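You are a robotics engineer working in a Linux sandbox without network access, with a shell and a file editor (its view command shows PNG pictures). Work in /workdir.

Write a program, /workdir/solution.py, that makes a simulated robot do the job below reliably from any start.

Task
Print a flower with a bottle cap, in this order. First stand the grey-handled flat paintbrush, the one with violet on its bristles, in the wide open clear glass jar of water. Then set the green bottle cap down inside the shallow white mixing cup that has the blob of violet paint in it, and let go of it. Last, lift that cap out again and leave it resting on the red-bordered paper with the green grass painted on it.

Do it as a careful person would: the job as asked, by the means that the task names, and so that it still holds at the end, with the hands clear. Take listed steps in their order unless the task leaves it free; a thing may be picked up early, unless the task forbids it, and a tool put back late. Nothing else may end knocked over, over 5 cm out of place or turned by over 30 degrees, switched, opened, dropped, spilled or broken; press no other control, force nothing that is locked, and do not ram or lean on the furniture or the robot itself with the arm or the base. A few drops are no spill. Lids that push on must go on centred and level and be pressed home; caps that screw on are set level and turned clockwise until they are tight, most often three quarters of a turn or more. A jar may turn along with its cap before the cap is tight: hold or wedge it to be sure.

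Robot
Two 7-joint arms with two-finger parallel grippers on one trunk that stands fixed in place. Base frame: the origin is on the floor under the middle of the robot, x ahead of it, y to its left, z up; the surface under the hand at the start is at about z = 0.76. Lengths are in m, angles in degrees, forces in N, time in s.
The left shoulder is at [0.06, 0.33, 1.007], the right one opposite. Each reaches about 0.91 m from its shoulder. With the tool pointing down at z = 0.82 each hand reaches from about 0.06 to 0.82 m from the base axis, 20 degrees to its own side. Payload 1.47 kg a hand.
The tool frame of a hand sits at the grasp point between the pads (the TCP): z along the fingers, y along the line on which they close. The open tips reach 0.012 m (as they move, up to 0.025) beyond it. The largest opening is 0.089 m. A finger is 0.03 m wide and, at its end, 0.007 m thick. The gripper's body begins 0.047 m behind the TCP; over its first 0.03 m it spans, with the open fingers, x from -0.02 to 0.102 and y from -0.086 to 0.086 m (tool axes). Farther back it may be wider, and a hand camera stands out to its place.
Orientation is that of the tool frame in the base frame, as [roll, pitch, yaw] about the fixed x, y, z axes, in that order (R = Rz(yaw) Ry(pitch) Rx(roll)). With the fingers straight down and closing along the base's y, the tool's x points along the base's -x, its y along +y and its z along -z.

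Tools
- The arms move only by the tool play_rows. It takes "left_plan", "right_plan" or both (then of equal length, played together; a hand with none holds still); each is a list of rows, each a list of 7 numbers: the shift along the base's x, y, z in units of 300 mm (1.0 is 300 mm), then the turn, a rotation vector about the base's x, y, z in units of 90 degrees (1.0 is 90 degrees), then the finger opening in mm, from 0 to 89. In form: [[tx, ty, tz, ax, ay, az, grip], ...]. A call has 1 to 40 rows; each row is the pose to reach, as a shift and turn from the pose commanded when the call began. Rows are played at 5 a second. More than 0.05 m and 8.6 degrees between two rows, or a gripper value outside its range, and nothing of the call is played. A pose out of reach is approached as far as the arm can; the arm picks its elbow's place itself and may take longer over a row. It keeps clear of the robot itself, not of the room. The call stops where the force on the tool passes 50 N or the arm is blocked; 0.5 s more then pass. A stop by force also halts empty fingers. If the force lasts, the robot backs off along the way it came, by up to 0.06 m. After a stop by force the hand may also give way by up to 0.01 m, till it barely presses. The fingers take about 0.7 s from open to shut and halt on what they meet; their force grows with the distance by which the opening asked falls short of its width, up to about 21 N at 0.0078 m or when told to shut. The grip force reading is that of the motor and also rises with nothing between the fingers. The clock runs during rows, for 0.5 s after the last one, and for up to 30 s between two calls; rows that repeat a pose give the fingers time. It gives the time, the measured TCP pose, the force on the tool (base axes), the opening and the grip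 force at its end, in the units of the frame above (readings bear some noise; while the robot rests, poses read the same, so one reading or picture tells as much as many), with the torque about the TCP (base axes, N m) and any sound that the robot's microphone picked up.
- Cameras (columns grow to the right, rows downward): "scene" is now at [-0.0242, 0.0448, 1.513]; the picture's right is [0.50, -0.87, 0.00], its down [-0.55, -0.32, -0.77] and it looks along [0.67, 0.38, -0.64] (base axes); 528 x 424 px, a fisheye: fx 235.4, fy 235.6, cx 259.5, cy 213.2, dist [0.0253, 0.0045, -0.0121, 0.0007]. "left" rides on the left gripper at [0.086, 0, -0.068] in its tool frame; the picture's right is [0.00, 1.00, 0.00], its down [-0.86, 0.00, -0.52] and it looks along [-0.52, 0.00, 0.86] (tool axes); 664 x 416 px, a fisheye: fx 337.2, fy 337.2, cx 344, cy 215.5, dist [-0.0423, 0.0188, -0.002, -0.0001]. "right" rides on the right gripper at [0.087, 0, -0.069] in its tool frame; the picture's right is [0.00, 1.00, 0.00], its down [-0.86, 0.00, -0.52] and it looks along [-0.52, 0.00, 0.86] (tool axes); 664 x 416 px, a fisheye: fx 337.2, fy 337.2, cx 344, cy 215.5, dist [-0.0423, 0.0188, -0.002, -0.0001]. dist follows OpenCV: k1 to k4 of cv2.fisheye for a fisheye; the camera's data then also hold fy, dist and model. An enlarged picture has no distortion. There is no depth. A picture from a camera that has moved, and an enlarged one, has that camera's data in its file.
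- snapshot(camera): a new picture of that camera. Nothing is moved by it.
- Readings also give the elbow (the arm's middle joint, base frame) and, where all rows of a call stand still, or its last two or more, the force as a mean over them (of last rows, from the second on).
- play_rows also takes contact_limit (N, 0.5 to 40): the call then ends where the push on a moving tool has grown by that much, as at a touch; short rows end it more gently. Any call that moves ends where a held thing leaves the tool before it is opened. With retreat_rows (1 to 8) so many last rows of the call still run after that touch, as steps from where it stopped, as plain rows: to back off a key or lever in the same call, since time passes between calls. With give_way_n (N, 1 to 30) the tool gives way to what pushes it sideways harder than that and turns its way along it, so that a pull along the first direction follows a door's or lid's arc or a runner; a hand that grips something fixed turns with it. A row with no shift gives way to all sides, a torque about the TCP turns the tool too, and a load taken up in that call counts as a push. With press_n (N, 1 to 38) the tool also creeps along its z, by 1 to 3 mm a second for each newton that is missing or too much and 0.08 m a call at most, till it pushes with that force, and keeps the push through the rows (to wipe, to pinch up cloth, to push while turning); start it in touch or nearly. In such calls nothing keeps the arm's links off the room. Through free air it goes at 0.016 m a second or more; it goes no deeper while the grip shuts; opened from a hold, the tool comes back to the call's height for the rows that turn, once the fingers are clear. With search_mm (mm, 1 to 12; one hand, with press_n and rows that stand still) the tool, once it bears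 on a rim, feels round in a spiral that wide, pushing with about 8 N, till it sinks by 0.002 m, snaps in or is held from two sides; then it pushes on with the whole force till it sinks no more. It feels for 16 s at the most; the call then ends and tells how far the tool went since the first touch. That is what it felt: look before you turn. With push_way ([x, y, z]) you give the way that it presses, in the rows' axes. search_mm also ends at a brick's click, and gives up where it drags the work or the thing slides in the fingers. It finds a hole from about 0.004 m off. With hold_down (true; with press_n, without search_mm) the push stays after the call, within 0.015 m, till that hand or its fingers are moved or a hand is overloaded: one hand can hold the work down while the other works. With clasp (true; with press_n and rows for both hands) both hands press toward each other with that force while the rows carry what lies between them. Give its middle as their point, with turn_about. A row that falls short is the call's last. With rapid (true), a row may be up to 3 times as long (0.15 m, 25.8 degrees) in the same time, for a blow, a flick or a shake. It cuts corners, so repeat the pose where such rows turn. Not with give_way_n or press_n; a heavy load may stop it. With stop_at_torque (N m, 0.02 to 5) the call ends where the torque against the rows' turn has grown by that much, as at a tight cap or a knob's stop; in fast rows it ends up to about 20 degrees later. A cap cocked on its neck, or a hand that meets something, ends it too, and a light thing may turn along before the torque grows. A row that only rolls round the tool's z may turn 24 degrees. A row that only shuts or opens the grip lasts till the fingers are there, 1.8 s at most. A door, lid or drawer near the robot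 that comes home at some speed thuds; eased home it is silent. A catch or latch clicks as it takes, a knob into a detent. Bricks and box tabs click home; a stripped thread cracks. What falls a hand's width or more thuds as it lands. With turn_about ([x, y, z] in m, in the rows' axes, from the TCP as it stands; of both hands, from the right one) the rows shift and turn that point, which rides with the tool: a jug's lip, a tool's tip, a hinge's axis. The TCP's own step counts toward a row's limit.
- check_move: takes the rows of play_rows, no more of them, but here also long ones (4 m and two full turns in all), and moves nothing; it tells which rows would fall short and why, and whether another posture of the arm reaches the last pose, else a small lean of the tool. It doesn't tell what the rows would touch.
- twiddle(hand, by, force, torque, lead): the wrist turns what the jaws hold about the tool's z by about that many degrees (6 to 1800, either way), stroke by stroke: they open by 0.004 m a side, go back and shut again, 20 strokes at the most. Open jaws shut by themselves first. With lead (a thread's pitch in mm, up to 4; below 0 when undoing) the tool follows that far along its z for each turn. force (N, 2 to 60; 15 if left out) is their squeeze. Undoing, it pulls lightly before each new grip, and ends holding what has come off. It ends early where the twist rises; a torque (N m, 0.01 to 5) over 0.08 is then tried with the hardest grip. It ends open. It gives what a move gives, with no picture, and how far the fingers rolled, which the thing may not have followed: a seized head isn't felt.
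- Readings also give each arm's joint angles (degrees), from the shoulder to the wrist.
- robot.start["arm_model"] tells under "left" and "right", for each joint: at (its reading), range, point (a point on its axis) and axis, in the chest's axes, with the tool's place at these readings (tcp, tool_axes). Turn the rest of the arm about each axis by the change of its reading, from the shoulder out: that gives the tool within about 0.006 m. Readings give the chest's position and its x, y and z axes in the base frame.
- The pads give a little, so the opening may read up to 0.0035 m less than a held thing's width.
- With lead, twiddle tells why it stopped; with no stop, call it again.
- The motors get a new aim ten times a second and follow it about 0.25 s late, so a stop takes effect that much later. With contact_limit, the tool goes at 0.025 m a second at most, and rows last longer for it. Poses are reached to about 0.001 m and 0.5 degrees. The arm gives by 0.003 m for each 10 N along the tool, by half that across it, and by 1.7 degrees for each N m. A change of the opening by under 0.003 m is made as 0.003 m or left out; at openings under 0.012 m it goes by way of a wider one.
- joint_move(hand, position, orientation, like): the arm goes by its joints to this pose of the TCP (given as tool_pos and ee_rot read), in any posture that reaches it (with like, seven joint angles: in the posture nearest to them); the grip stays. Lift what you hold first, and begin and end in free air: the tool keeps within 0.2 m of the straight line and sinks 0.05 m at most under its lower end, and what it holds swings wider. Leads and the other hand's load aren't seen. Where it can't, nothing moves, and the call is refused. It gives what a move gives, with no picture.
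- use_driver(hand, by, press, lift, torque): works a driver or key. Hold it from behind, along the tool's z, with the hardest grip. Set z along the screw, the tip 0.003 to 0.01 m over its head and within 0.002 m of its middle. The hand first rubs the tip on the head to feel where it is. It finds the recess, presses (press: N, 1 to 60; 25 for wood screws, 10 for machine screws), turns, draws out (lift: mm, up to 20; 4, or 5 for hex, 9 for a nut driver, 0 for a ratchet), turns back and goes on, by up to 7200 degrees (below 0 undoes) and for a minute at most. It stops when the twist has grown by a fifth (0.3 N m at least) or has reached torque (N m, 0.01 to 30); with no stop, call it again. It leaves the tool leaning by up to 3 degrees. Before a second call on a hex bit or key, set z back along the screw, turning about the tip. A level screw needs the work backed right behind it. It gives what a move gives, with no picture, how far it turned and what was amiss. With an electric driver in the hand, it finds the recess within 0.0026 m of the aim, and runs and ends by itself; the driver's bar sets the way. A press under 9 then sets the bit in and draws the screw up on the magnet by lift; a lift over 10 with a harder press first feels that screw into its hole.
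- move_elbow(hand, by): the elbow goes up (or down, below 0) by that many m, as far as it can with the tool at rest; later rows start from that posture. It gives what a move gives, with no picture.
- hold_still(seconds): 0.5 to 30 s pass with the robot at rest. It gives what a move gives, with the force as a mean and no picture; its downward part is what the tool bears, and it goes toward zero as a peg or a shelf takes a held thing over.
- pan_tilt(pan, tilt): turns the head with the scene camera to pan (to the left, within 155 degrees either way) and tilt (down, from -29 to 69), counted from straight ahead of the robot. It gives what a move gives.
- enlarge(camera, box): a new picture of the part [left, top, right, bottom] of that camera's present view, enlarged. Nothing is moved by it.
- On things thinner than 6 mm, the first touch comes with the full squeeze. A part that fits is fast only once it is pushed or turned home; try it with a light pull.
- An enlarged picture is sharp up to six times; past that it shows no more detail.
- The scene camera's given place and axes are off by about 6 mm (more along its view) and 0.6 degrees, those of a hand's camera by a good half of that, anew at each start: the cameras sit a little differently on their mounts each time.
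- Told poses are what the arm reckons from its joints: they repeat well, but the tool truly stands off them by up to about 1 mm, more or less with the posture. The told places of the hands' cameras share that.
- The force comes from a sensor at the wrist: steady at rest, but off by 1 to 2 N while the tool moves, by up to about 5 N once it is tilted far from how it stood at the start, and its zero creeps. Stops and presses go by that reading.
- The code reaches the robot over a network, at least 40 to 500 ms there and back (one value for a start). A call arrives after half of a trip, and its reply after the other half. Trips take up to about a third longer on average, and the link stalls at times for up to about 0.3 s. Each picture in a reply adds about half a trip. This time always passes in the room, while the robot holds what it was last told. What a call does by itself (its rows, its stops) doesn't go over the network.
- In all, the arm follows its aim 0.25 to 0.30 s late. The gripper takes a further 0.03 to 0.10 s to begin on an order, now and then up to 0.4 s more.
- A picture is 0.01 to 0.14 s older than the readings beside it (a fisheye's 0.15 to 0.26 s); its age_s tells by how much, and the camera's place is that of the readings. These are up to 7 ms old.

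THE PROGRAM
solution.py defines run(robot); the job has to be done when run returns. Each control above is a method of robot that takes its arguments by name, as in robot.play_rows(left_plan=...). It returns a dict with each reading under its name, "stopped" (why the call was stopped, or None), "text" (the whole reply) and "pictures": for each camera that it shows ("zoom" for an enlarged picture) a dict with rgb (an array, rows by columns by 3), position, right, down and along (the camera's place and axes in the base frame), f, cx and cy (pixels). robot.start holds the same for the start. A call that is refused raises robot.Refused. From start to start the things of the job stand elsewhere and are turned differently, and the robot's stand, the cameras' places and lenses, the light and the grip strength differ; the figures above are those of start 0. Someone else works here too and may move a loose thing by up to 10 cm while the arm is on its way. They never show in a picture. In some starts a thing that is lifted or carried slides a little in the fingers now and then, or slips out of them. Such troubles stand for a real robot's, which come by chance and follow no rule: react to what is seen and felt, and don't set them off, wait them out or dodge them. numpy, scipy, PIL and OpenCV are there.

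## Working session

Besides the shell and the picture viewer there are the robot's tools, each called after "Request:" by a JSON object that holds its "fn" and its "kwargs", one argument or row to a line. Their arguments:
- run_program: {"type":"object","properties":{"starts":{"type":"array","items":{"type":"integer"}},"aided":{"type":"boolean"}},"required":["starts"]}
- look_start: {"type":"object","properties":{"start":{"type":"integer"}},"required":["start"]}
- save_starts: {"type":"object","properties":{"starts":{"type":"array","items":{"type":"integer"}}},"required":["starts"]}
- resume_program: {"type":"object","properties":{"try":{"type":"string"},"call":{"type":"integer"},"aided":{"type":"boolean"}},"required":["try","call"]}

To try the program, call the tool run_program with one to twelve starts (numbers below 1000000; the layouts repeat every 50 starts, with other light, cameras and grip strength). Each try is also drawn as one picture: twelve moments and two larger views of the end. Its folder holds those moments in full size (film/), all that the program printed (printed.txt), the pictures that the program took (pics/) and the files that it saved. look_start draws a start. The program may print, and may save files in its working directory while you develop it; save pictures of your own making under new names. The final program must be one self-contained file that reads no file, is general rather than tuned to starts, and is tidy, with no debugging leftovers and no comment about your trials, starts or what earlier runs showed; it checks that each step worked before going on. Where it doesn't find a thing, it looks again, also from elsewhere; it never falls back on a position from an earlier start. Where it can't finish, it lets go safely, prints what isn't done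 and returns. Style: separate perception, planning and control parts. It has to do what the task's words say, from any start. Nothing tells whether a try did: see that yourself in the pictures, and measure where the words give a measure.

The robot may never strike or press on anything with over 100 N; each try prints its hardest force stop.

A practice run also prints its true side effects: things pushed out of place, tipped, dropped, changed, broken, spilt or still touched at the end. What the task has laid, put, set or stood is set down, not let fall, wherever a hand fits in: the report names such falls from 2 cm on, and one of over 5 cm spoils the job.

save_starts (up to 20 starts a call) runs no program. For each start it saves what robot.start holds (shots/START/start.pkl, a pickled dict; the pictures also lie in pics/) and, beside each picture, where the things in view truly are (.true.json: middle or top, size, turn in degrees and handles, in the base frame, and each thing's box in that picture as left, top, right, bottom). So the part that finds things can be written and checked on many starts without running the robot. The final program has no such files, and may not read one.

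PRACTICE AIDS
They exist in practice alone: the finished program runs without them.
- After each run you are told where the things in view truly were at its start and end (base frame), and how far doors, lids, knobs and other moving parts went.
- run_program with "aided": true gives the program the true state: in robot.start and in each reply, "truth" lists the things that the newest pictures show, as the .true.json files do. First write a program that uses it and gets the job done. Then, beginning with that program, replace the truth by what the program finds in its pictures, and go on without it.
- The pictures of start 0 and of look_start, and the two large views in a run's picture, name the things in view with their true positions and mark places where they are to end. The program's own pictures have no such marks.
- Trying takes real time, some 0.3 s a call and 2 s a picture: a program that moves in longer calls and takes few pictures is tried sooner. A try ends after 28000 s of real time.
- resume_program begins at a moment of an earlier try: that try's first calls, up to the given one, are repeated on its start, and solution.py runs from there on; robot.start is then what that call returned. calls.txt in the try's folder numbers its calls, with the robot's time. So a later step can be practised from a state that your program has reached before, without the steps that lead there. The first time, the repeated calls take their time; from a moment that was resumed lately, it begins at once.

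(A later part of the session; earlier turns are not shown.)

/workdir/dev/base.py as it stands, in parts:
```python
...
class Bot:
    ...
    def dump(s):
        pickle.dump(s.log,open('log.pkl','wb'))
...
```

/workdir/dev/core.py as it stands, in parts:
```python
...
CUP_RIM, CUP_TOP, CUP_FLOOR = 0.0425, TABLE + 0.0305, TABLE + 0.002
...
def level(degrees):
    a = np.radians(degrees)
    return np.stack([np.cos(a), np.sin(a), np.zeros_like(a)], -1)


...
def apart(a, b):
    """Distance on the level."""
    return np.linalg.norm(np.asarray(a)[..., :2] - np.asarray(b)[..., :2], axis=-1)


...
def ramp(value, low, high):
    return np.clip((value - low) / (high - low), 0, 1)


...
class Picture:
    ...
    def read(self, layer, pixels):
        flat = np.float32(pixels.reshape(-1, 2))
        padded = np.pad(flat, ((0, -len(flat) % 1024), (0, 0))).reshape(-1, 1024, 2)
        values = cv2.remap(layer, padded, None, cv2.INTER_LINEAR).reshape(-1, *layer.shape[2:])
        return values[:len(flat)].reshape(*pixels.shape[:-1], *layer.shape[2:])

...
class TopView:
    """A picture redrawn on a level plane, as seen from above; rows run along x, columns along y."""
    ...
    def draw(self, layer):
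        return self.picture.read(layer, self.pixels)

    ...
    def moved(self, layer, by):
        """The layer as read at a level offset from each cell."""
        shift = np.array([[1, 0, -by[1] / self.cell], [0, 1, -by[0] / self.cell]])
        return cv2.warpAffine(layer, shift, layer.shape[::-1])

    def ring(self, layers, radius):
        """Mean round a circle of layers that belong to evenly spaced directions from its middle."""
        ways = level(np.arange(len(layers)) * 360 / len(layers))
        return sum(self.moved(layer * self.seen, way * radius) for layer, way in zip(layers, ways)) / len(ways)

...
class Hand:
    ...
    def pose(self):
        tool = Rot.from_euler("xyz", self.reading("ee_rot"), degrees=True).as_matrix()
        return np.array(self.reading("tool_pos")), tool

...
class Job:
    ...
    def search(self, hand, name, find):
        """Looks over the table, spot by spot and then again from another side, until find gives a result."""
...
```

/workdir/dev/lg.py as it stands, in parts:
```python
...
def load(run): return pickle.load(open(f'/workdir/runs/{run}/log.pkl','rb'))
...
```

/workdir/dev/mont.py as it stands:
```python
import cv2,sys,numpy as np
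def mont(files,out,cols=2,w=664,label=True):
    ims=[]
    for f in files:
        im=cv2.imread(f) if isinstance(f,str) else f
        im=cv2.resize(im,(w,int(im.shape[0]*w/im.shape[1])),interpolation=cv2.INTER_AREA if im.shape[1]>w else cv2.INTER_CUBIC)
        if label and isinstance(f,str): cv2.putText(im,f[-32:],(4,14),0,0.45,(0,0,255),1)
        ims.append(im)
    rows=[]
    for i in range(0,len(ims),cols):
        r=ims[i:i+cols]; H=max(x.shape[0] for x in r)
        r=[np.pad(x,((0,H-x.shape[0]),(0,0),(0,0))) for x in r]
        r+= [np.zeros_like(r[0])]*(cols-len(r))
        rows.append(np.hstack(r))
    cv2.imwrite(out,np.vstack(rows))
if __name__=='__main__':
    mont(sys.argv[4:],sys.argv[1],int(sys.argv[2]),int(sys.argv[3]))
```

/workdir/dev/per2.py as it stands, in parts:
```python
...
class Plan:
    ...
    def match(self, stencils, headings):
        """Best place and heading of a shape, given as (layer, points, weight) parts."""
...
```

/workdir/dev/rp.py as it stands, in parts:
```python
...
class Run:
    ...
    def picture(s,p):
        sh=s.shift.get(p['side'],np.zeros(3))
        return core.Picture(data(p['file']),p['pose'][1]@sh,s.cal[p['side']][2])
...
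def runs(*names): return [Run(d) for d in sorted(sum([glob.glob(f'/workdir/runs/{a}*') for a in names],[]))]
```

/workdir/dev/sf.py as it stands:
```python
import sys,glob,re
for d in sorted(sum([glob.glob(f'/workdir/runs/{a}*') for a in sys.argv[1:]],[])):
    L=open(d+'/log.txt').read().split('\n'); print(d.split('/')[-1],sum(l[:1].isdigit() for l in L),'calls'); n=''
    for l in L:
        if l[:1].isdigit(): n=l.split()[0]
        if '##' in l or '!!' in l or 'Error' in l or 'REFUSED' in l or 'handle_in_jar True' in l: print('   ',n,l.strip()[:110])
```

Request:
{"fn": "run_program", "kwargs": {
  "starts": [400117,510018,620019,730020,840021,950022],
  "aided": true
}}

```text
start 400117: the program ran to its end; ended at 243 s after 138 calls; force stops 0; side effects: none; picture: runs/019_start400117/film.png
truly, at the start (base frame, m): wide flat paintbrush middle [0.563, -0.121, 0.794], turned 66.0 degrees; water jar middle [0.777, -0.213, 0.804], turned 63.0 degrees; bottle cap middle [0.375, 0.303, 0.766], turned -24.0 degrees; mixing cup middle [0.583, -0.087, 0.775], turned -90.0 degrees; grass painting middle [0.611, -0.001, 0.76], its own corners [[0.537, 0.103, 0.76], [0.54, -0.108, 0.76], [0.688, -0.105, 0.76], [0.687, 0.105, 0.76]], 100% lying open
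truly, at the end (base frame, m): wide flat paintbrush middle [0.794, -0.222, 0.845], turned 153.0 degrees; water jar middle [0.777, -0.213, 0.804], turned 63.0 degrees; bottle cap middle [0.639, 0.055, 0.767], turned -65.0 degrees; mixing cup middle [0.581, -0.091, 0.775], turned -90.0 degrees; grass painting middle [0.61, -0.002, 0.76], its own corners [[0.537, 0.102, 0.76], [0.54, -0.109, 0.76], [0.687, -0.106, 0.76], [0.687, 0.104, 0.76]], 100% lying open; blank drawing sheet middle [0.595, 0.385, 0.76], its own corners [[0.514, 0.484, 0.76], [0.529, 0.275, 0.76], [0.676, 0.285, 0.76], [0.662, 0.495, 0.76]], 100% lying open; sponge middle [0.58, -0.56, 0.776]; fine liner brush middle [0.62, -0.44, 0.77], turned 0.0 degrees; round paintbrush middle [0.622, -0.4, 0.771], turned 0.0 degrees; spare mixing cup middle [0.61, -0.305, 0.775], turned -50.0 degrees; postcard-size canvas board middle [0.565, 0.625, 0.762], turned -95.0 degrees; spare paint drawer middle [0.453, -0.38, 0.656], slid to 0.0 (shut 0.0, open 0.32); brush rest middle [0.675, -0.42, 0.77], turned -90.0 degrees
truly, parts that move: pen drawer slides from 0 (shut) to 320 (open) mm: 0 at the start, 0 to 0 on the way, 0 at the end; spare paint drawer slides from 0 (shut) to 320 (open) mm: 0 at the start, 0 to 0 on the way, 0 at the end
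Setback: the bristles are not seen.
Setback: the bristles are not seen.
Setback: the bristles are not seen.
Done: stand the brush in the water jar
Done: set the cap down in the mixing cup
Done: leave the cap on the grass paper

start 510018: the program ran to its end; ended at 153 s after 97 calls; force stops 0; side effects: none; picture: runs/019_start510018/film.png
truly, at the start (base frame, m): wide flat paintbrush middle [0.563, -0.071, 0.794], turned 66.0 degrees; water jar middle [0.78, -0.143, 0.804], turned -25.0 degrees; bottle cap middle [0.368, 0.371, 0.766], turned 8.0 degrees; mixing cup middle [0.583, -0.037, 0.775], turned -90.0 degrees; grass painting middle [0.611, 0.05, 0.76], its own corners [[0.537, 0.153, 0.76], [0.54, -0.058, 0.76], [0.688, -0.054, 0.76], [0.687, 0.155, 0.76]], 100% lying open; violet paint jar middle [0.605, 0.033, 0.779], turned -98.0 degrees; paint jar lid middle [0.64, 0.265, 0.765], turned -70.0 degrees; paint jar lid middle [0.715, 0.235, 0.794], turned -80.0 degrees; white paint jar middle [0.715, 0.235, 0.779], turned -80.0 degrees; blank drawing sheet middle [0.595, 0.435, 0.76], its own corners [[0.514, 0.535, 0.76], [0.529, 0.325, 0.76], [0.676, 0.335, 0.76], [0.661, 0.545, 0.76]], 100% lying open
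truly, at the end (base frame, m): wide flat paintbrush middle [0.798, -0.149, 0.845], turned 164.0 degrees; water jar middle [0.78, -0.143, 0.804], turned -25.0 degrees; bottle cap middle [0.638, 0.109, 0.767], turned 19.0 degrees; mixing cup middle [0.583, -0.037, 0.775], turned -89.0 degrees; grass painting middle [0.611, 0.05, 0.76], its own corners [[0.537, 0.153, 0.76], [0.54, -0.058, 0.76], [0.688, -0.054, 0.76], [0.687, 0.155, 0.76]], 100% lying open; sponge middle [0.58, -0.51, 0.776]; blank drawing sheet middle [0.595, 0.435, 0.76], its own corners [[0.514, 0.535, 0.76], [0.529, 0.325, 0.76], [0.676, 0.335, 0.76], [0.661, 0.545, 0.76]], 100% lying open; fine liner brush middle [0.621, -0.39, 0.77], turned 0.0 degrees; round paintbrush middle [0.622, -0.35, 0.771], turned 0.0 degrees; spare mixing cup middle [0.61, -0.255, 0.775], turned -50.0 degrees; spare paint drawer middle [0.454, -0.33, 0.656], slid to 0.0 (shut 0.0, open 0.32); brush rest middle [0.675, -0.37, 0.77], turned -90.0 degrees; paint jar lid middle [0.64, 0.265, 0.765], turned -70.0 degrees
truly, parts that move: pen drawer slides from 0 (shut) to 320 (open) mm: 0 at the start, 0 to 0 on the way, 0 at the end; spare paint drawer slides from 0 (shut) to 320 (open) mm: 0 at the start, 0 to 0 on the way, 0 at the end
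Setback: the right hand fell short of its aim.
Done: stand the brush in the water jar
Done: set the cap down in the mixing cup
Done: leave the cap on the grass paper

start 620019: the program ran to its end; ended at 238 s after 121 calls; force stops 0; side effects: none; picture: runs/019_start620019/film.png
truly, at the start (base frame, m): wide flat paintbrush middle [0.563, -0.071, 0.794], turned 66.0 degrees; water jar middle [0.714, -0.142, 0.804], turned -87.0 degrees; bottle cap middle [0.33, 0.231, 0.766], turned 140.0 degrees; mixing cup middle [0.583, -0.037, 0.775], turned -90.0 degrees; grass painting middle [0.611, 0.049, 0.76], its own corners [[0.537, 0.153, 0.76], [0.54, -0.058, 0.76], [0.688, -0.055, 0.76], [0.687, 0.155, 0.76]], 100% lying open; violet paint jar middle [0.605, 0.033, 0.779], turned -98.0 degrees; spare mixing cup middle [0.61, -0.255, 0.775], turned -50.0 degrees; paint jar lid middle [0.64, 0.265, 0.765], turned -70.0 degrees
truly, at the end (base frame, m): wide flat paintbrush middle [0.733, -0.145, 0.845], turned 169.0 degrees; water jar middle [0.714, -0.142, 0.804], turned -87.0 degrees; bottle cap middle [0.331, 0.229, 0.766], turned 145.0 degrees; mixing cup middle [0.585, -0.039, 0.775], turned -90.0 degrees; grass painting middle [0.611, 0.049, 0.76], its own corners [[0.537, 0.153, 0.76], [0.54, -0.058, 0.76], [0.688, -0.055, 0.76], [0.687, 0.155, 0.76]], 100% lying open; sponge middle [0.58, -0.51, 0.776]; blank drawing sheet middle [0.595, 0.435, 0.76], its own corners [[0.514, 0.534, 0.76], [0.529, 0.325, 0.76], [0.676, 0.335, 0.76], [0.662, 0.545, 0.76]], 100% lying open; fine liner brush middle [0.62, -0.39, 0.77], turned 0.0 degrees; round paintbrush middle [0.622, -0.35, 0.771], turned 0.0 degrees; spare mixing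 cup middle [0.61, -0.255, 0.775], turned -50.0 degrees; pen drawer middle [0.454, 0.43, 0.656], slid to 0.0 (shut 0.0, open 0.32); brush rest middle [0.675, -0.37, 0.77], turned -90.0 degrees
truly, parts that move: pen drawer slides from 0 (shut) to 320 (open) mm: 0 at the start, 0 to 0 on the way, 0 at the end
Done: stand the brush in the water jar
Setback: the cup is not round the cap.
Setback: the cup is not round the cap.
Setback: the cup is not round the cap.
Setback: the cup is not round the cap.
Setback: the cup is not round the cap.
Setback: the cup is not round the cap.
Not done: set the cap down in the mixing cup
Not done: leave the cap on the grass paper

start 730020: the program ran to its end; ended at 148 s after 87 calls; force stops 0; side effects: none; picture: runs/019_start730020/film.png
truly, at the start (base frame, m): wide flat paintbrush middle [0.563, -0.121, 0.794], turned 66.0 degrees; water jar middle [0.749, -0.211, 0.804], turned -139.0 degrees; bottle cap middle [0.444, 0.08, 0.766], turned 102.0 degrees; mixing cup middle [0.583, -0.087, 0.775], turned -90.0 degrees; grass painting middle [0.611, -0.001, 0.76], its own corners [[0.537, 0.103, 0.76], [0.54, -0.108, 0.76], [0.688, -0.105, 0.76], [0.687, 0.105, 0.76]], 100% lying open
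truly, at the end (base frame, m): wide flat paintbrush middle [0.751, -0.211, 0.858], turned -122.0 degrees; water jar middle [0.749, -0.211, 0.804], turned -139.0 degrees; bottle cap middle [0.636, 0.059, 0.767], turned 106.0 degrees; mixing cup middle [0.583, -0.087, 0.775], turned -90.0 degrees; grass painting middle [0.611, 0.0, 0.76], its own corners [[0.537, 0.103, 0.76], [0.54, -0.108, 0.76], [0.688, -0.104, 0.76], [0.687, 0.105, 0.76]], 100% lying open; blank drawing sheet middle [0.595, 0.385, 0.76], its own corners [[0.514, 0.484, 0.76], [0.529, 0.275, 0.76], [0.676, 0.285, 0.76], [0.662, 0.495, 0.76]], 100% lying open; sponge middle [0.58, -0.56, 0.776]; fine liner brush middle [0.62, -0.44, 0.77], turned 0.0 degrees; round paintbrush middle [0.622, -0.4, 0.771], turned 0.0 degrees; spare mixing cup middle [0.61, -0.305, 0.775], turned -50.0 degrees; postcard-size canvas board middle [0.565, 0.625, 0.762], turned -95.0 degrees; pen drawer middle [0.454, 0.38, 0.656], slid to 0.0 (shut 0.0, open 0.32); brush rest middle [0.675, -0.42, 0.77], turned -90.0 degrees
truly, parts that move: pen drawer slides from 0 (shut) to 320 (open) mm: 0 at the start, 0 to 0 on the way, 0 at the end
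Done: stand the brush in the water jar
Done: set the cap down in the mixing cup
Done: leave the cap on the grass paper

start 840021: the program ran to its end; ended at 146 s after 95 calls; force stops 0; side effects: none; picture: runs/019_start840021/film.png
truly, at the start (base frame, m): wide flat paintbrush middle [0.513, -0.021, 0.794], turned 66.0 degrees; water jar middle [0.746, -0.041, 0.804], turned 86.0 degrees; bottle cap middle [0.354, 0.27, 0.766], turned -150.0 degrees; mixing cup middle [0.533, 0.013, 0.775], turned -90.0 degrees; grass painting middle [0.561, 0.099, 0.76], its own corners [[0.487, 0.203, 0.76], [0.49, -0.008, 0.76], [0.638, -0.005, 0.76], [0.637, 0.205, 0.76]], 100% lying open; spare mixing cup middle [0.56, -0.205, 0.775], turned -50.0 degrees; violet paint jar middle [0.555, 0.083, 0.779], turned -98.0 degrees; round paintbrush middle [0.572, -0.3, 0.771], turned 0.0 degrees; fine liner brush middle [0.57, -0.34, 0.77], turned 0.0 degrees; brush rest middle [0.625, -0.32, 0.77], turned -90.0 degrees
truly, at the end (base frame, m): wide flat paintbrush middle [0.765, -0.046, 0.845], turned 172.0 degrees; water jar middle [0.746, -0.041, 0.804], turned 86.0 degrees; bottle cap middle [0.588, 0.157, 0.767], turned -168.0 degrees; mixing cup middle [0.532, 0.011, 0.775], turned -89.0 degrees; grass painting middle [0.56, 0.099, 0.76], its own corners [[0.486, 0.202, 0.76], [0.491, -0.009, 0.76], [0.638, -0.004, 0.76], [0.636, 0.205, 0.76]], 100% lying open; sponge middle [0.53, -0.46, 0.776]; blank drawing sheet middle [0.545, 0.485, 0.76], its own corners [[0.464, 0.584, 0.76], [0.479, 0.375, 0.76], [0.626, 0.385, 0.76], [0.612, 0.595, 0.76]], 100% lying open; fine liner brush middle [0.57, -0.34, 0.77], turned 0.0 degrees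; round paintbrush middle [0.572, -0.3, 0.771], turned 0.0 degrees; paint jar lid middle [0.59, 0.315, 0.765], turned -70.0 degrees; brush rest middle [0.625, -0.32, 0.77], turned -90.0 degrees; spare mixing cup middle [0.56, -0.205, 0.775], turned -50.0 degrees; paint jar lid middle [0.665, 0.285, 0.794], turned -80.0 degrees
Done: stand the brush in the water jar
Setback: the cup is not round the cap.
Done: set the cap down in the mixing cup
Done: leave the cap on the grass paper

start 950022: the program ran to its end; ended at 139 s after 88 calls; force stops 0; side effects: none; picture: runs/019_start950022/film.png
truly, at the start (base frame, m): wide flat paintbrush middle [0.513, -0.121, 0.794], turned 66.0 degrees; water jar middle [0.938, -0.252, 0.804], turned 171.0 degrees; bottle cap middle [0.71, 0.353, 0.766], turned -36.0 degrees; mixing cup middle [0.533, -0.087, 0.775], turned -90.0 degrees; grass painting middle [0.561, -0.001, 0.76], its own corners [[0.487, 0.103, 0.76], [0.49, -0.108, 0.76], [0.638, -0.105, 0.76], [0.637, 0.105, 0.76]], 100% lying open; paint jar lid middle [0.59, 0.215, 0.765], turned -70.0 degrees; paint jar lid middle [0.665, 0.185, 0.794], turned -80.0 degrees; violet paint jar middle [0.555, -0.017, 0.779], turned -98.0 degrees; spare mixing cup middle [0.56, -0.305, 0.775], turned -50.0 degrees; white paint jar middle [0.665, 0.185, 0.779], turned -80.0 degrees; blank drawing sheet middle [0.545, 0.385, 0.76], its own corners [[0.464, 0.484, 0.76], [0.479, 0.275, 0.76], [0.626, 0.285, 0.76], [0.612, 0.495, 0.76]], 100% lying open; round paintbrush middle [0.572, -0.4, 0.771], turned 0.0 degrees; paint jar lid middle [0.763, 0.105, 0.796], turned -82.0 degrees; fine liner brush middle [0.57, -0.44, 0.77], turned 0.0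 degrees; paint jar lid middle [0.763, 0.055, 0.796], turned -104.0 degrees; green paint jar middle [0.763, 0.105, 0.781], turned -82.0 degrees
truly, at the end (base frame, m): water jar middle [0.938, -0.252, 0.804], turned 171.0 degrees; bottle cap middle [0.585, 0.061, 0.767], turned -44.0 degrees; mixing cup middle [0.533, -0.087, 0.775], turned -90.0 degrees; grass painting middle [0.561, -0.001, 0.76], its own corners [[0.487, 0.102, 0.76], [0.49, -0.108, 0.76], [0.638, -0.105, 0.76], [0.637, 0.105, 0.76]], 100% lying open; blank drawing sheet middle [0.545, 0.385, 0.76], its own corners [[0.464, 0.484, 0.76], [0.479, 0.275, 0.76], [0.626, 0.285, 0.76], [0.612, 0.495, 0.76]], 100% lying open; fine liner brush middle [0.57, -0.44, 0.77], turned 0.0 degrees; sponge middle [0.53, -0.56, 0.776]; round paintbrush middle [0.572, -0.4, 0.771], turned 0.0 degrees; spare mixing cup middle [0.56, -0.305, 0.775], turned -50.0 degrees; postcard-size canvas board middle [0.515, 0.625, 0.762], turned -95.0 degrees; brush rest middle [0.625, -0.42, 0.77], turned -90.0 degrees; paint jar lid middle [0.59, 0.215, 0.765], turned -70.0 degrees; pen cap middle [0.625, 0.593, 0.766], turned 5.0 degrees
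truly, parts that move: desk fan vanes turns from 0 (shut) to 180 (open) degrees: 0 at the start, 0 to 0 on the way, 0 at the end; desk fan speed dial turns from 0 (shut) to 120 (open) degrees: 0 at the start, 0 to 0 on the way, 0 at the end
Done: stand the brush in the water jar
Done: set the cap down in the mixing cup
Done: leave the cap on the grass paper
```

```bash
cd /workdir/dev; python3 sf.py 019; cut -c1-170 ../runs/019_start620019/log.txt | awk '/^4[0-9] /,/^75 /' | grep -v '^      \* wide' | head -70; ls ../runs/019_start620019/pics | grep left.png; cat rp.py
```

```text
019_start400117 138 calls
    5 ## layout 17 ('swing', 38, 0.0)
    22 !! the bristles are not seen
    24 24 joint_move REFUSED it found no way there; nothing moved
    33 !! the bristles are not seen
    36 36 joint_move REFUSED it found no way there; nothing moved
    45 !! the bristles are not seen
    91 > handle_in_jar True 0.4s
019_start510018 97 calls
    5 ## layout 18 ('swing', -30, 0.015)
    23 !! the right hand fell short of its aim
    25 25 joint_move REFUSED it found no way there; nothing moved
    50 > handle_in_jar True 0.4s
019_start620019 121 calls
    5 ## layout 19 ('jar1', (0.05, 0.07))
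    19 ## true jar
    36 > handle_in_jar True 0.3s
    65 !! the cup is not round the cap
    71 !! the cup is not round the cap
    77 !! the cup is not round the cap
    102 !! the cup is not round the cap
    108 !! the cup is not round the cap
    114 !! the cup is not round the cap
019_start730020 87 calls
    5 ## layout 20 ('jar2', (-0.03, -0.02))
    22 ## true jar
    40 > handle_in_jar True 0.3s
019_start840021 95 calls
    5 ## layout 21 ('cup', (-0.03, 0.06))
    34 > handle_in_jar True 0.3s
    58 ## true cup
    61 !! the cup is not round the cap
019_start950022 88 calls
    9 ## layout 22 ('cap', (0.008, 0.004))
    25 25 joint_move REFUSED it found no way there; nothing moved
    39 > handle_in_jar True 0.4s
    54 ## true cap
40 82.6 joint l [0.5019, 0.1294, 1.0891] [168, -37, 15] q [18, -23, 9, 134, -19, 34, 51] F [-1.4, 1.2, -1.4] o 0.0887  
41 snapshot left
      > find_cap None 0.0s
42 85.1 joint l [0.6244, 0.0396, 1.0894] [168, -37, 12] q [28, 6, 2, 105, -24, 35, 53] F [-0.8, 1.0, -1.7] o 0.0887  
43 snapshot left
      > find_cap None 0.0s
44 87.4 joint l [0.6191, 0.223, 1.089] [168, -37, 28] q [13, -7, 1, 119, -24, 33, 54] F [-1.3, 1.0, -1.2] o 0.0887  
45 snapshot left
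      > find_cap None 0.0s
46 90.1 joint l [0.3559, 0.072, 1.0891] [167, -37, -1] q [34, -44, 12, 149, -10, 39, 46] F [-0.9, 1.1, -1.7] o 0.0887  
47 snapshot left
      > find_cap None 0.0s
48 92.5 joint l [0.3398, 0.2377, 1.0893] [168, -37, 23] q [17, -68, 10, 158, -9, 55, 46] F [-1.3, 1.1, -1.2] o 0.0887  
49 snapshot left
      > find_cap [0.3287, 0.2316, 0.773] 0.0s
50 95.1 joint l [0.3285, 0.2319, 0.9798] [-180, 0, -10] q [19, -38, 1, 148, 0, 70, 10] F [0.1, -0.2, 0.3] o 0.0887  
51 97.2 play_ l [0.3286, 0.2313, 0.8702] [-180, 0, -10] q [19, -29, 1, 161, 1, 48, 10] F [0.0, -0.1, 0.1] o 0.0887  
52 snapshot left
      > find_cap [0.3296, 0.2301, 0.773] 0.0s
53 snapshot left
      > find_cup None 0.0s
54 100.2 play_ l [0.3302, 0.2299, 0.8704] [-180, 0, -20] q [21, -28, 0, 161, 0, 48, 0] F [0.2, -0.2, 0.1] o 0.0887  
55 snapshot left
      > find_cap [0.3296, 0.2303, 0.773] 0.0s
56 102.5 play_ l [0.3292, 0.2306, 0.8327] [180, 0, -21] q [21, -23, -1, 164, 0, 38, 0] F [-0.2, 0.1, 0.4] o 0.0416  
57 106.0 play_ l [0.3295, 0.2307, 0.7892] [180, 0, -21] q [21, -13, -1, 166, 0, 27, 0] F [-0.1, 0.1, 0.1] o 0.0416  
58 107.8 play_ l [0.3296, 0.2307, 0.7893] [180, 0, -21] q [21, -13, -1, 166, 0, 27, 0] F [-0.1, 0.0, 0.3] o 0.0275  
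      * bottle cap [0.33, 0.23, 0.767] 140.0 0
59 110.0 play_ l [0.3298, 0.2302, 0.829] [180, 0, -21] q [21, -22, 0, 164, 0, 37, 0] F [0.0, 0.0, 0.0] o 0.0275  
      * bottle cap [0.33, 0.23, 0.806] 140.0 0
60 111.8 play_ l [0.3295, 0.2304, 0.8701] [180, 0, -21] q [21, -29, 0, 161, 0, 48, 0] F [0.0, -0.1, 0.3] o 0.0275  
      * bottle cap [0.33, 0.23, 0.847] 140.0 0
61 116.0 play_ l [0.58, -0.0388, 0.8697] [-180, 0, -85] q [30, 38, 8, 79, -6, 63, -46] F [-0.3, 0.2, -0.1] o 0.0275  
      * bottle cap [0.58, -0.039, 0.853] 80.0 1
62 snapshot left
      > find_cup [0.5819, -0.0383, 0.7905] 0.1s
63 118.3 play_ l [0.582, -0.0379, 0.8315] [-180, 0, -85] q [29, 41, 8, 81, -7, 58, -46] F [0.0, 0.0, 0.0] o 0.0275  
      * bottle cap [0.582, -0.038, 0.816] 80.0 1
64 122.0 play_ l [0.5824, -0.0389, 0.7875] [-180, 0, -85] q [30, 45, 8, 82, -7, 53, -46] F [0.3, -0.1, 1.1] o 0.0275 stopped in row 14 (left hand): the force on the tool 
      * bottle cap [0.582, -0.039, 0.772] 80.0 1
      * mixing cup [0.583, -0.038, 0.775] -90.0 0
65 snapshot left
      > find_cup None 0.0s
   !! the cup is not round the cap
66 124.9 play_ l [0.5821, -0.0384, 0.8702] [-180, 0, -85] q [29, 39, 9, 79, -6, 63, -46] F [0.1, 0.0, 0.2] o 0.0275  
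      * bottle cap [0.582, -0.039, 0.855] 80.0 1
67 126.2 play_ l [0.582, -0.0385, 0.8702] [-180, 0, -85] q [29, 38, 9, 79, -6, 63, -47] F [0.1, -0.1, 0.2] o 0.0275  
68 snapshot left
      > find_cup [0.583, -0.039, 0.7905] 0.1s
69 128.6 play_ l [0.5823, -0.0384, 0.8308] [-180, 0, -85] q [29, 41, 9, 81, -7, 58, -46] F [0.2, 0.3, 0.3] o 0.0275  
      * bottle cap [0.582, -0.039, 0.815] 80.0 0
70 132.2 play_ l [0.5832, -0.0396, 0.7876] [-180, 0, -85] q [29, 45, 8, 82, -8, 53, -46] F [0.4, -0.4, 1.6] o 0.0275 stopped in row 13 (left hand): the force on the tool 
      * bottle cap [0.583, -0.04, 0.772] 80.0 0
      * mixing cup [0.584, -0.038, 0.775] -90.0 0
71 snapshot left
      * bottle cap [0.583, -0.04, 0.773] 80.0 0
      * mixing cup [0.584, -0.038, 0.776] -90.0 0
      > find_cup None 0.0s
   !! the cup is not round the cap
72 135.1 play_ l [0.5833, -0.0393, 0.8694] [-180, 0, -85] q [28, 39, 10, 79, -7, 63, -47] F [0.1, 0.1, 0.3] o 0.0275  
      * bottle cap [0.583, -0.04, 0.854] 80.0 0
      * mixing cup [0.583, -0.038, 0.775] -90.0 0
73 136.4 play_ l [0.5835, -0.0391, 0.8707] [-180, 0, -85] q [29, 39, 9, 78, -7, 64, -46] F [0.0, -0.1, 0.2] o 0.0275  
      * bottle cap [0.583, -0.04, 0.855] 80.0 1
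74 snapshot left
      > find_cup [0.5835, -0.039, 0.7905] 0.1s
75 138.8 play_ l [0.5827, -0.0386, 0.8306] [180, 0, -85] q [28, 42, 9, 80, -7, 59, -46] F [-0.1, -0.1, 0.5] o 0.0275  
000_left.png
053_left.png
056_left.png
058_left.png
060_left.png
063_left.png
067_left.png
068_left.png
070_left.png
080_left.png
083_left.png
087_left.png
091_left.png
094_left.png
098_left.png
109_left.png
113_left.png
114_left.png
116_left.png
124_left.png
128_left.png
131_left.png
135_left.png
138_left.png
141_left.png
"""replay helpers: pictures of a run by log call number"""
import json,glob,re,ast,cv2,numpy as np,os
from scipy.spatial.transform import Rotation as Rot
import core
def data(f):
    j=json.load(open(f[:-4]+'.json')); j['rgb']=cv2.imread(f)[...,::-1].copy(); return j
class Run:
    def __init__(s,d):
        s.d=d; s.L=open(d+'/log.txt').read().split('\n'); s.start=int(d.split('start')[1])
        files=[f for f in sorted(glob.glob(d+'/pics/*.png')) if not os.path.basename(f).startswith('000')]
        s.cal={}
        for side in ('left','right'):
            D=data(f'{d}/pics/000_{side}.png'); p=core.Picture(D)
            tool=np.diag([1.,1,1]); 
            A=np.array([[0,1,0],[-0.8572,0,-0.515],[-0.515,0,0.8572]])
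            tool=Rot.from_euler('xyz',[180,0,180],degrees=True).as_matrix()
            s.A=getattr(s,'A',{}); s.A[side]=p.axes@tool
            cam=np.array([0.086,0,-0.068]) if side=='left' else np.array([0.087,0,-0.069])
            s.cal[side]=(p,tool,core.white_gains(p))
        s.shift={}
        for l in s.L:
            if l.startswith('shift'): _,side,v=l.split(' ',2); s.shift[side]=np.array(ast.literal_eval(v))
        s.pics=[]; k=0; pose={}
        for i,l in enumerate(s.L):
            m=re.match(r'(\d+) \S+ (?:play_|joint) ([lr]) (\[.*?\]) (\[.*?\])',l)
            if m: pose[m.group(2)]=(np.array(ast.literal_eval(m.group(3))),Rot.from_euler('xyz',ast.literal_eval(m.group(4)),degrees=True).as_matrix())
            m=re.match(r'(\d+) (snapshot|enlarge) (\w+)',l)
            if m:
                after=[]
                for x in s.L[i+1:]:
                    if x[:1].isdigit(): break
                    after.append(x.strip())
                s.pics.append(dict(n=int(m.group(1)),side=m.group(3),file=files[k],pose=pose.get(m.group(3)[0]),after=after)); k+=1
    def picture(s,p):
        sh=s.shift.get(p['side'],np.zeros(3))
        return core.Picture(data(p['file']),p['pose'][1]@sh,s.cal[p['side']][2])
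    def find(s,key): return [i for i,p in enumerate(s.pics) if any(key in a for a in p['after'])]
def runs(*names): return [Run(d) for d in sorted(sum([glob.glob(f'/workdir/runs/{a}*') for a in names],[]))]
```

```bash
cd /workdir/dev; R=../runs/019_start620019/pics; python3 mont.py ../view/a.png 2 664 $R/080_left.png $R/083_left.png $R/053_left.png $R/056_left.png
```

```text
(no output)
```

View /workdir/view/a.png

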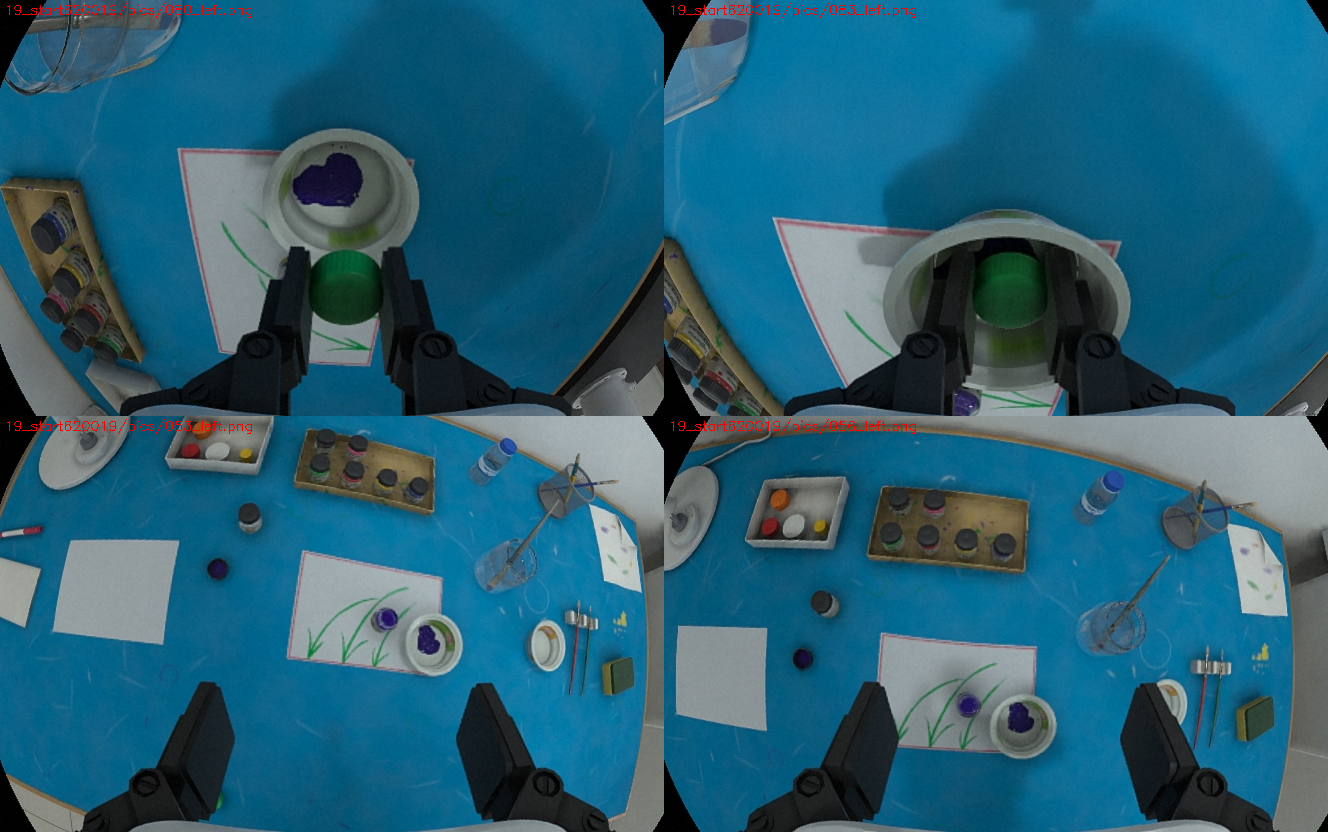

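```bash
cd /workdir/dev; cat > slides.py <<'E'
import sys,glob,re,ast,numpy as np
from scipy.spatial.transform import Rotation as Rot
for d in sorted(sum([glob.glob(f'/workdir/runs/{a}*') for a in sys.argv[1:]],[])):
    L=open(d+'/log.txt').read().split('\n'); pose={}; out=[]; last={}
    for l in L:
        m=re.match(r'(\d+) \S+ (?:play_|joint) ([lr]) (\[.*?\]) (\[.*?\]).* o (\S+)',l)
        if m: cur=m.group(2); n=m.group(1); pose[cur]=(np.array(ast.literal_eval(m.group(3))),Rot.from_euler('xyz',ast.literal_eval(m.group(4)),degrees=True).as_matrix(),float(m.group(5)))
        m=re.match(r'\s+\* (bottle cap|wide flat paintbrush) (\[.*?\])',l)
        if m:
            h='l' if m.group(1)[0]=='b' else 'r'
            if h in pose and cur==h and (0.026<pose[h][2]<0.029 if h=='l' else 0.003<pose[h][2]<0.01):
                v=(np.array(ast.literal_eval(m.group(2)))-pose[h][0])@pose[h][1]*1000
                if h in last and 3.5<np.linalg.norm(v-last[h])<40: out.append(f'{n}{h}{(v-last[h]).round().astype(int)}')
                last[h]=v
            else: last.pop(h,None)
    print(d.split('/')[-1],out)
E
python3 slides.py 014 015 016 019
cat > cups.py <<'E'
import pickle,numpy as np,re,ast
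from rp import *
import core
out=[]
for R in runs('010','011','012','013','014','015','016','018','019'):
    known=None
    for p in R.pics:
        a=[x for x in p['after'] if x.startswith('> find_cup')]
        if not a or p['pose'] is None: continue
        m=re.search(r'\[.*\]',a[0])
        if m: known=np.array(ast.literal_eval(m.group(0)))
        if known is None: continue
        z=p['pose'][0][2]; near=np.linalg.norm(p['pose'][0][:2]-known[:2])<0.02
        if z>0.95: kind='far'
        elif not near: kind='none'
        elif z<0.81: kind='down'
        else: kind='hover'
        out.append((R.d.split('/')[-1],p['n'],kind,known if kind!='none' else p['pose'][0],R.picture(p),bool(m)))
pickle.dump(out,open('/tmp/cups.pkl','wb')); import collections; print(collections.Counter((o[2],o[5]) for o in out))
E
python3 cups.py
```

```text
014_start100 []
014_start101 []
014_start102 []
014_start104 []
014_start105 ['58l[ 0  0 -4]']
014_start106 []
014_start107 []
014_start108 []
015_start100 []
015_start101 []
015_start102 []
015_start107 []
015_start108 []
015_start110 []
015_start112 []
015_start113 []
016_start102 []
016_start103 []
016_start104 []
016_start105 []
016_start106 []
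016_start109 ['88l[ 0  0 -4]']
016_start111 []
016_start114 []
016_start115 []
016_start116 ['52r[ 10   1 -11]']
019_start400117 []
019_start510018 []
019_start620019 ['21r[ 0 -3  2]', '61l[ 0  0 -6]']
019_start730020 []
019_start840021 []
019_start950022 []
Counter({('hover', True): 205, ('none', False): 72, ('far', True): 65, ('down', True): 64, ('down', False): 6, ('none', True): 4})
```

```bash
cd /workdir/dev; cat > cups2.py <<'E'
import pickle,numpy as np,collections
from core import *
D=pickle.load(open('/tmp/cups.pkl','rb'))
ways = level(np.arange(0, 360, 7.5))
def maps(picture,near,half):
    view = TopView(picture, near, CUP_TOP, half + CUP_RIM, 0.001)
    flat = view.draw(np.log(picture.rgb[..., 0] + 30))
    d=[view.moved(flat, -step) - view.moved(flat, step) for step in 0.0015 * ways]
    out={'now':view.ring([ramp(x,0,0.3) for x in d], CUP_RIM)}
    out['abs.3']=view.ring([ramp(np.abs(x),0,0.3) for x in d], CUP_RIM)
    for hi in (0.1,0.15):
        out[f'dir{hi}']=view.ring([ramp(np.abs(d[k])-np.abs(d[k-12]),0,hi) for k in range(48)], CUP_RIM)
    out['dir2']=view.ring([ramp(np.abs(d[k])-2*np.abs(d[k-12]),0.01,0.08) for k in range(48)], CUP_RIM)
    return view,out
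res=collections.defaultdict(list)
for name,n,kind,known,pic,ok in D:
    view,M=maps(pic,known,0.1); r=apart(view.points,known)
    for k,m in M.items():
        if kind!='none': res[k,kind,'pos'].append((round(float(m[r<0.006].max()),2),name,n))
        sel=(r>0.015)&(r<0.1) if kind!='none' else r<0.05
        if not(kind=='none' and ok): res[k,kind,'neg'].append((round(float(m[sel].max()),2),name,n))
for k in sorted(res):
    v=sorted(res[k],reverse=k[2]=='neg'); print(k,[x[0] for x in v[:8]],'med',v[len(v)//2][0],v[0][1:])
E
python3 cups2.py
```

```text
('abs.3', 'down', 'neg') [0.65, 0.64, 0.64, 0.63, 0.63, 0.63, 0.63, 0.62] med 0.55 ('012_start71', 54)
('abs.3', 'down', 'pos') [0.54, 0.61, 0.61, 0.62, 0.66, 0.66, 0.67, 0.67] med 0.75 ('012_start65', 49)
('abs.3', 'far', 'neg') [0.62, 0.6, 0.59, 0.59, 0.59, 0.58, 0.58, 0.58] med 0.55 ('014_start100', 103)
('abs.3', 'far', 'pos') [0.65, 0.65, 0.72, 0.75, 0.77, 0.79, 0.79, 0.8] med 0.87 ('011_start50', 31)
('abs.3', 'hover', 'neg') [0.59, 0.59, 0.59, 0.58, 0.58, 0.57, 0.57, 0.57] med 0.52 ('016_start103', 68)
('abs.3', 'hover', 'pos') [0.59, 0.61, 0.62, 0.62, 0.63, 0.64, 0.65, 0.65] med 0.83 ('011_start50', 46)
('abs.3', 'none', 'neg') [0.5, 0.48, 0.48, 0.48, 0.47, 0.46, 0.46, 0.45] med 0.38 ('019_start840021', 61)
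('dir0.1', 'down', 'neg') [0.64, 0.62, 0.61, 0.58, 0.58, 0.58, 0.57, 0.57] med 0.52 ('012_start67', 49)
('dir0.1', 'down', 'pos') [0.53, 0.59, 0.59, 0.65, 0.68, 0.68, 0.68, 0.68] med 0.73 ('012_start65', 49)
('dir0.1', 'far', 'neg') [0.78, 0.77, 0.77, 0.76, 0.76, 0.75, 0.73, 0.73] med 0.61 ('018_start76', 38)
('dir0.1', 'far', 'pos') [0.77, 0.78, 0.84, 0.89, 0.89, 0.89, 0.94, 0.95] med 0.98 ('014_start105', 38)
('dir0.1', 'hover', 'neg') [0.74, 0.7, 0.66, 0.64, 0.63, 0.63, 0.62, 0.62] med 0.55 ('012_start67', 55)
('dir0.1', 'hover', 'pos') [0.64, 0.66, 0.67, 0.68, 0.68, 0.68, 0.69, 0.7] med 0.89 ('011_start50', 46)
('dir0.1', 'none', 'neg') [0.55, 0.54, 0.53, 0.52, 0.52, 0.52, 0.52, 0.52] med 0.43 ('012_start74', 37)
('dir0.15', 'down', 'neg') [0.6, 0.58, 0.55, 0.55, 0.53, 0.53, 0.53, 0.52] med 0.48 ('012_start67', 49)
('dir0.15', 'down', 'pos') [0.48, 0.54, 0.55, 0.58, 0.63, 0.63, 0.65, 0.65] med 0.69 ('012_start65', 49)
('dir0.15', 'far', 'neg') [0.71, 0.7, 0.69, 0.69, 0.68, 0.68, 0.65, 0.64] med 0.54 ('012_start63', 32)
('dir0.15', 'far', 'pos') [0.72, 0.74, 0.78, 0.81, 0.82, 0.84, 0.89, 0.89] med 0.95 ('012_start67', 31)
('dir0.15', 'hover', 'neg') [0.65, 0.61, 0.58, 0.57, 0.55, 0.55, 0.55, 0.54] med 0.48 ('012_start67', 55)
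('dir0.15', 'hover', 'pos') [0.58, 0.63, 0.63, 0.64, 0.64, 0.65, 0.65, 0.65] med 0.86 ('011_start50', 46)
('dir0.15', 'none', 'neg') [0.46, 0.46, 0.46, 0.46, 0.45, 0.44, 0.44, 0.44] med 0.36 ('018_start174', 51)
('dir2', 'down', 'neg') [0.54, 0.51, 0.51, 0.49, 0.49, 0.49, 0.47, 0.46] med 0.4 ('012_start67', 49)
('dir2', 'down', 'pos') [0.45, 0.51, 0.53, 0.58, 0.61, 0.62, 0.62, 0.63] med 0.68 ('012_start65', 49)
('dir2', 'far', 'neg') [0.71, 0.7, 0.7, 0.69, 0.68, 0.68, 0.67, 0.65] med 0.49 ('016_start104', 37)
('dir2', 'far', 'pos') [0.76, 0.76, 0.83, 0.88, 0.88, 0.89, 0.93, 0.93] med 0.97 ('012_start67', 31)
('dir2', 'hover', 'neg') [0.65, 0.6, 0.53, 0.52, 0.52, 0.51, 0.5, 0.49] med 0.42 ('012_start67', 55)
('dir2', 'hover', 'pos') [0.56, 0.62, 0.63, 0.63, 0.64, 0.64, 0.65, 0.65] med 0.85 ('011_start50', 46)
('dir2', 'none', 'neg') [0.46, 0.43, 0.4, 0.4, 0.4, 0.39, 0.39, 0.39] med 0.33 ('012_start74', 37)
('now', 'down', 'neg') [0.52, 0.51, 0.5, 0.46, 0.46, 0.46, 0.45, 0.45] med 0.4 ('014_start104', 62)
('now', 'down', 'pos') [0.4, 0.41, 0.42, 0.42, 0.42, 0.42, 0.43, 0.43] med 0.67 ('019_start620019', 71)
('now', 'far', 'neg') [0.45, 0.44, 0.44, 0.44, 0.43, 0.43, 0.43, 0.43] med 0.42 ('013_start64', 36)
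('now', 'far', 'pos') [0.65, 0.65, 0.71, 0.75, 0.76, 0.79, 0.79, 0.79] med 0.87 ('011_start50', 31)
('now', 'hover', 'neg') [0.47, 0.46, 0.45, 0.45, 0.44, 0.44, 0.44, 0.43] med 0.38 ('014_start100', 131)
('now', 'hover', 'pos') [0.51, 0.52, 0.55, 0.58, 0.58, 0.59, 0.59, 0.59] med 0.83 ('011_start50', 52)
('now', 'none', 'neg') [0.34, 0.34, 0.33, 0.33, 0.32, 0.32, 0.32, 0.31] med 0.26 ('019_start840021', 61)
```

```bash
cd /workdir/dev; cat > cups3.py <<'E'
import pickle,numpy as np,cv2
from core import *
from mont import mont
D=pickle.load(open('/tmp/cups.pkl','rb'))
want=[('019_start620019',65),('019_start620019',62),('012_start65',49),('011_start50',46),('011_start50',52),('011_start50',31),('012_start67',49),('012_start67',55),('014_start104',62),('016_start103',71),('016_start103',74),('018_start78',33),('019_start840021',61),('012_start74',37),('013_start64',36)]
ims=[]
for name,n,kind,known,pic,ok in D:
    if (name,n) in want:
        v=TopView(pic,known,CUP_TOP,0.07,0.0004); im=np.uint8(v.rgb.clip(0,255))[::-1,::-1,::-1].copy(); c=im.shape[0]//2
        for a in range(0,360,20):
            cv2.circle(im,(int(c+CUP_RIM/0.0004*np.cos(np.radians(a))),int(c+CUP_RIM/0.0004*np.sin(np.radians(a)))),1,(0,0,255),-1)
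        cv2.putText(im,f'{name[4:]} {n} {kind}',(3,14),0,0.45,(0,255,255),1); ims.append(im)
mont(ims,'../view/a.png',5,320)
E
python3 cups3.py
```

```text
(no output)
```

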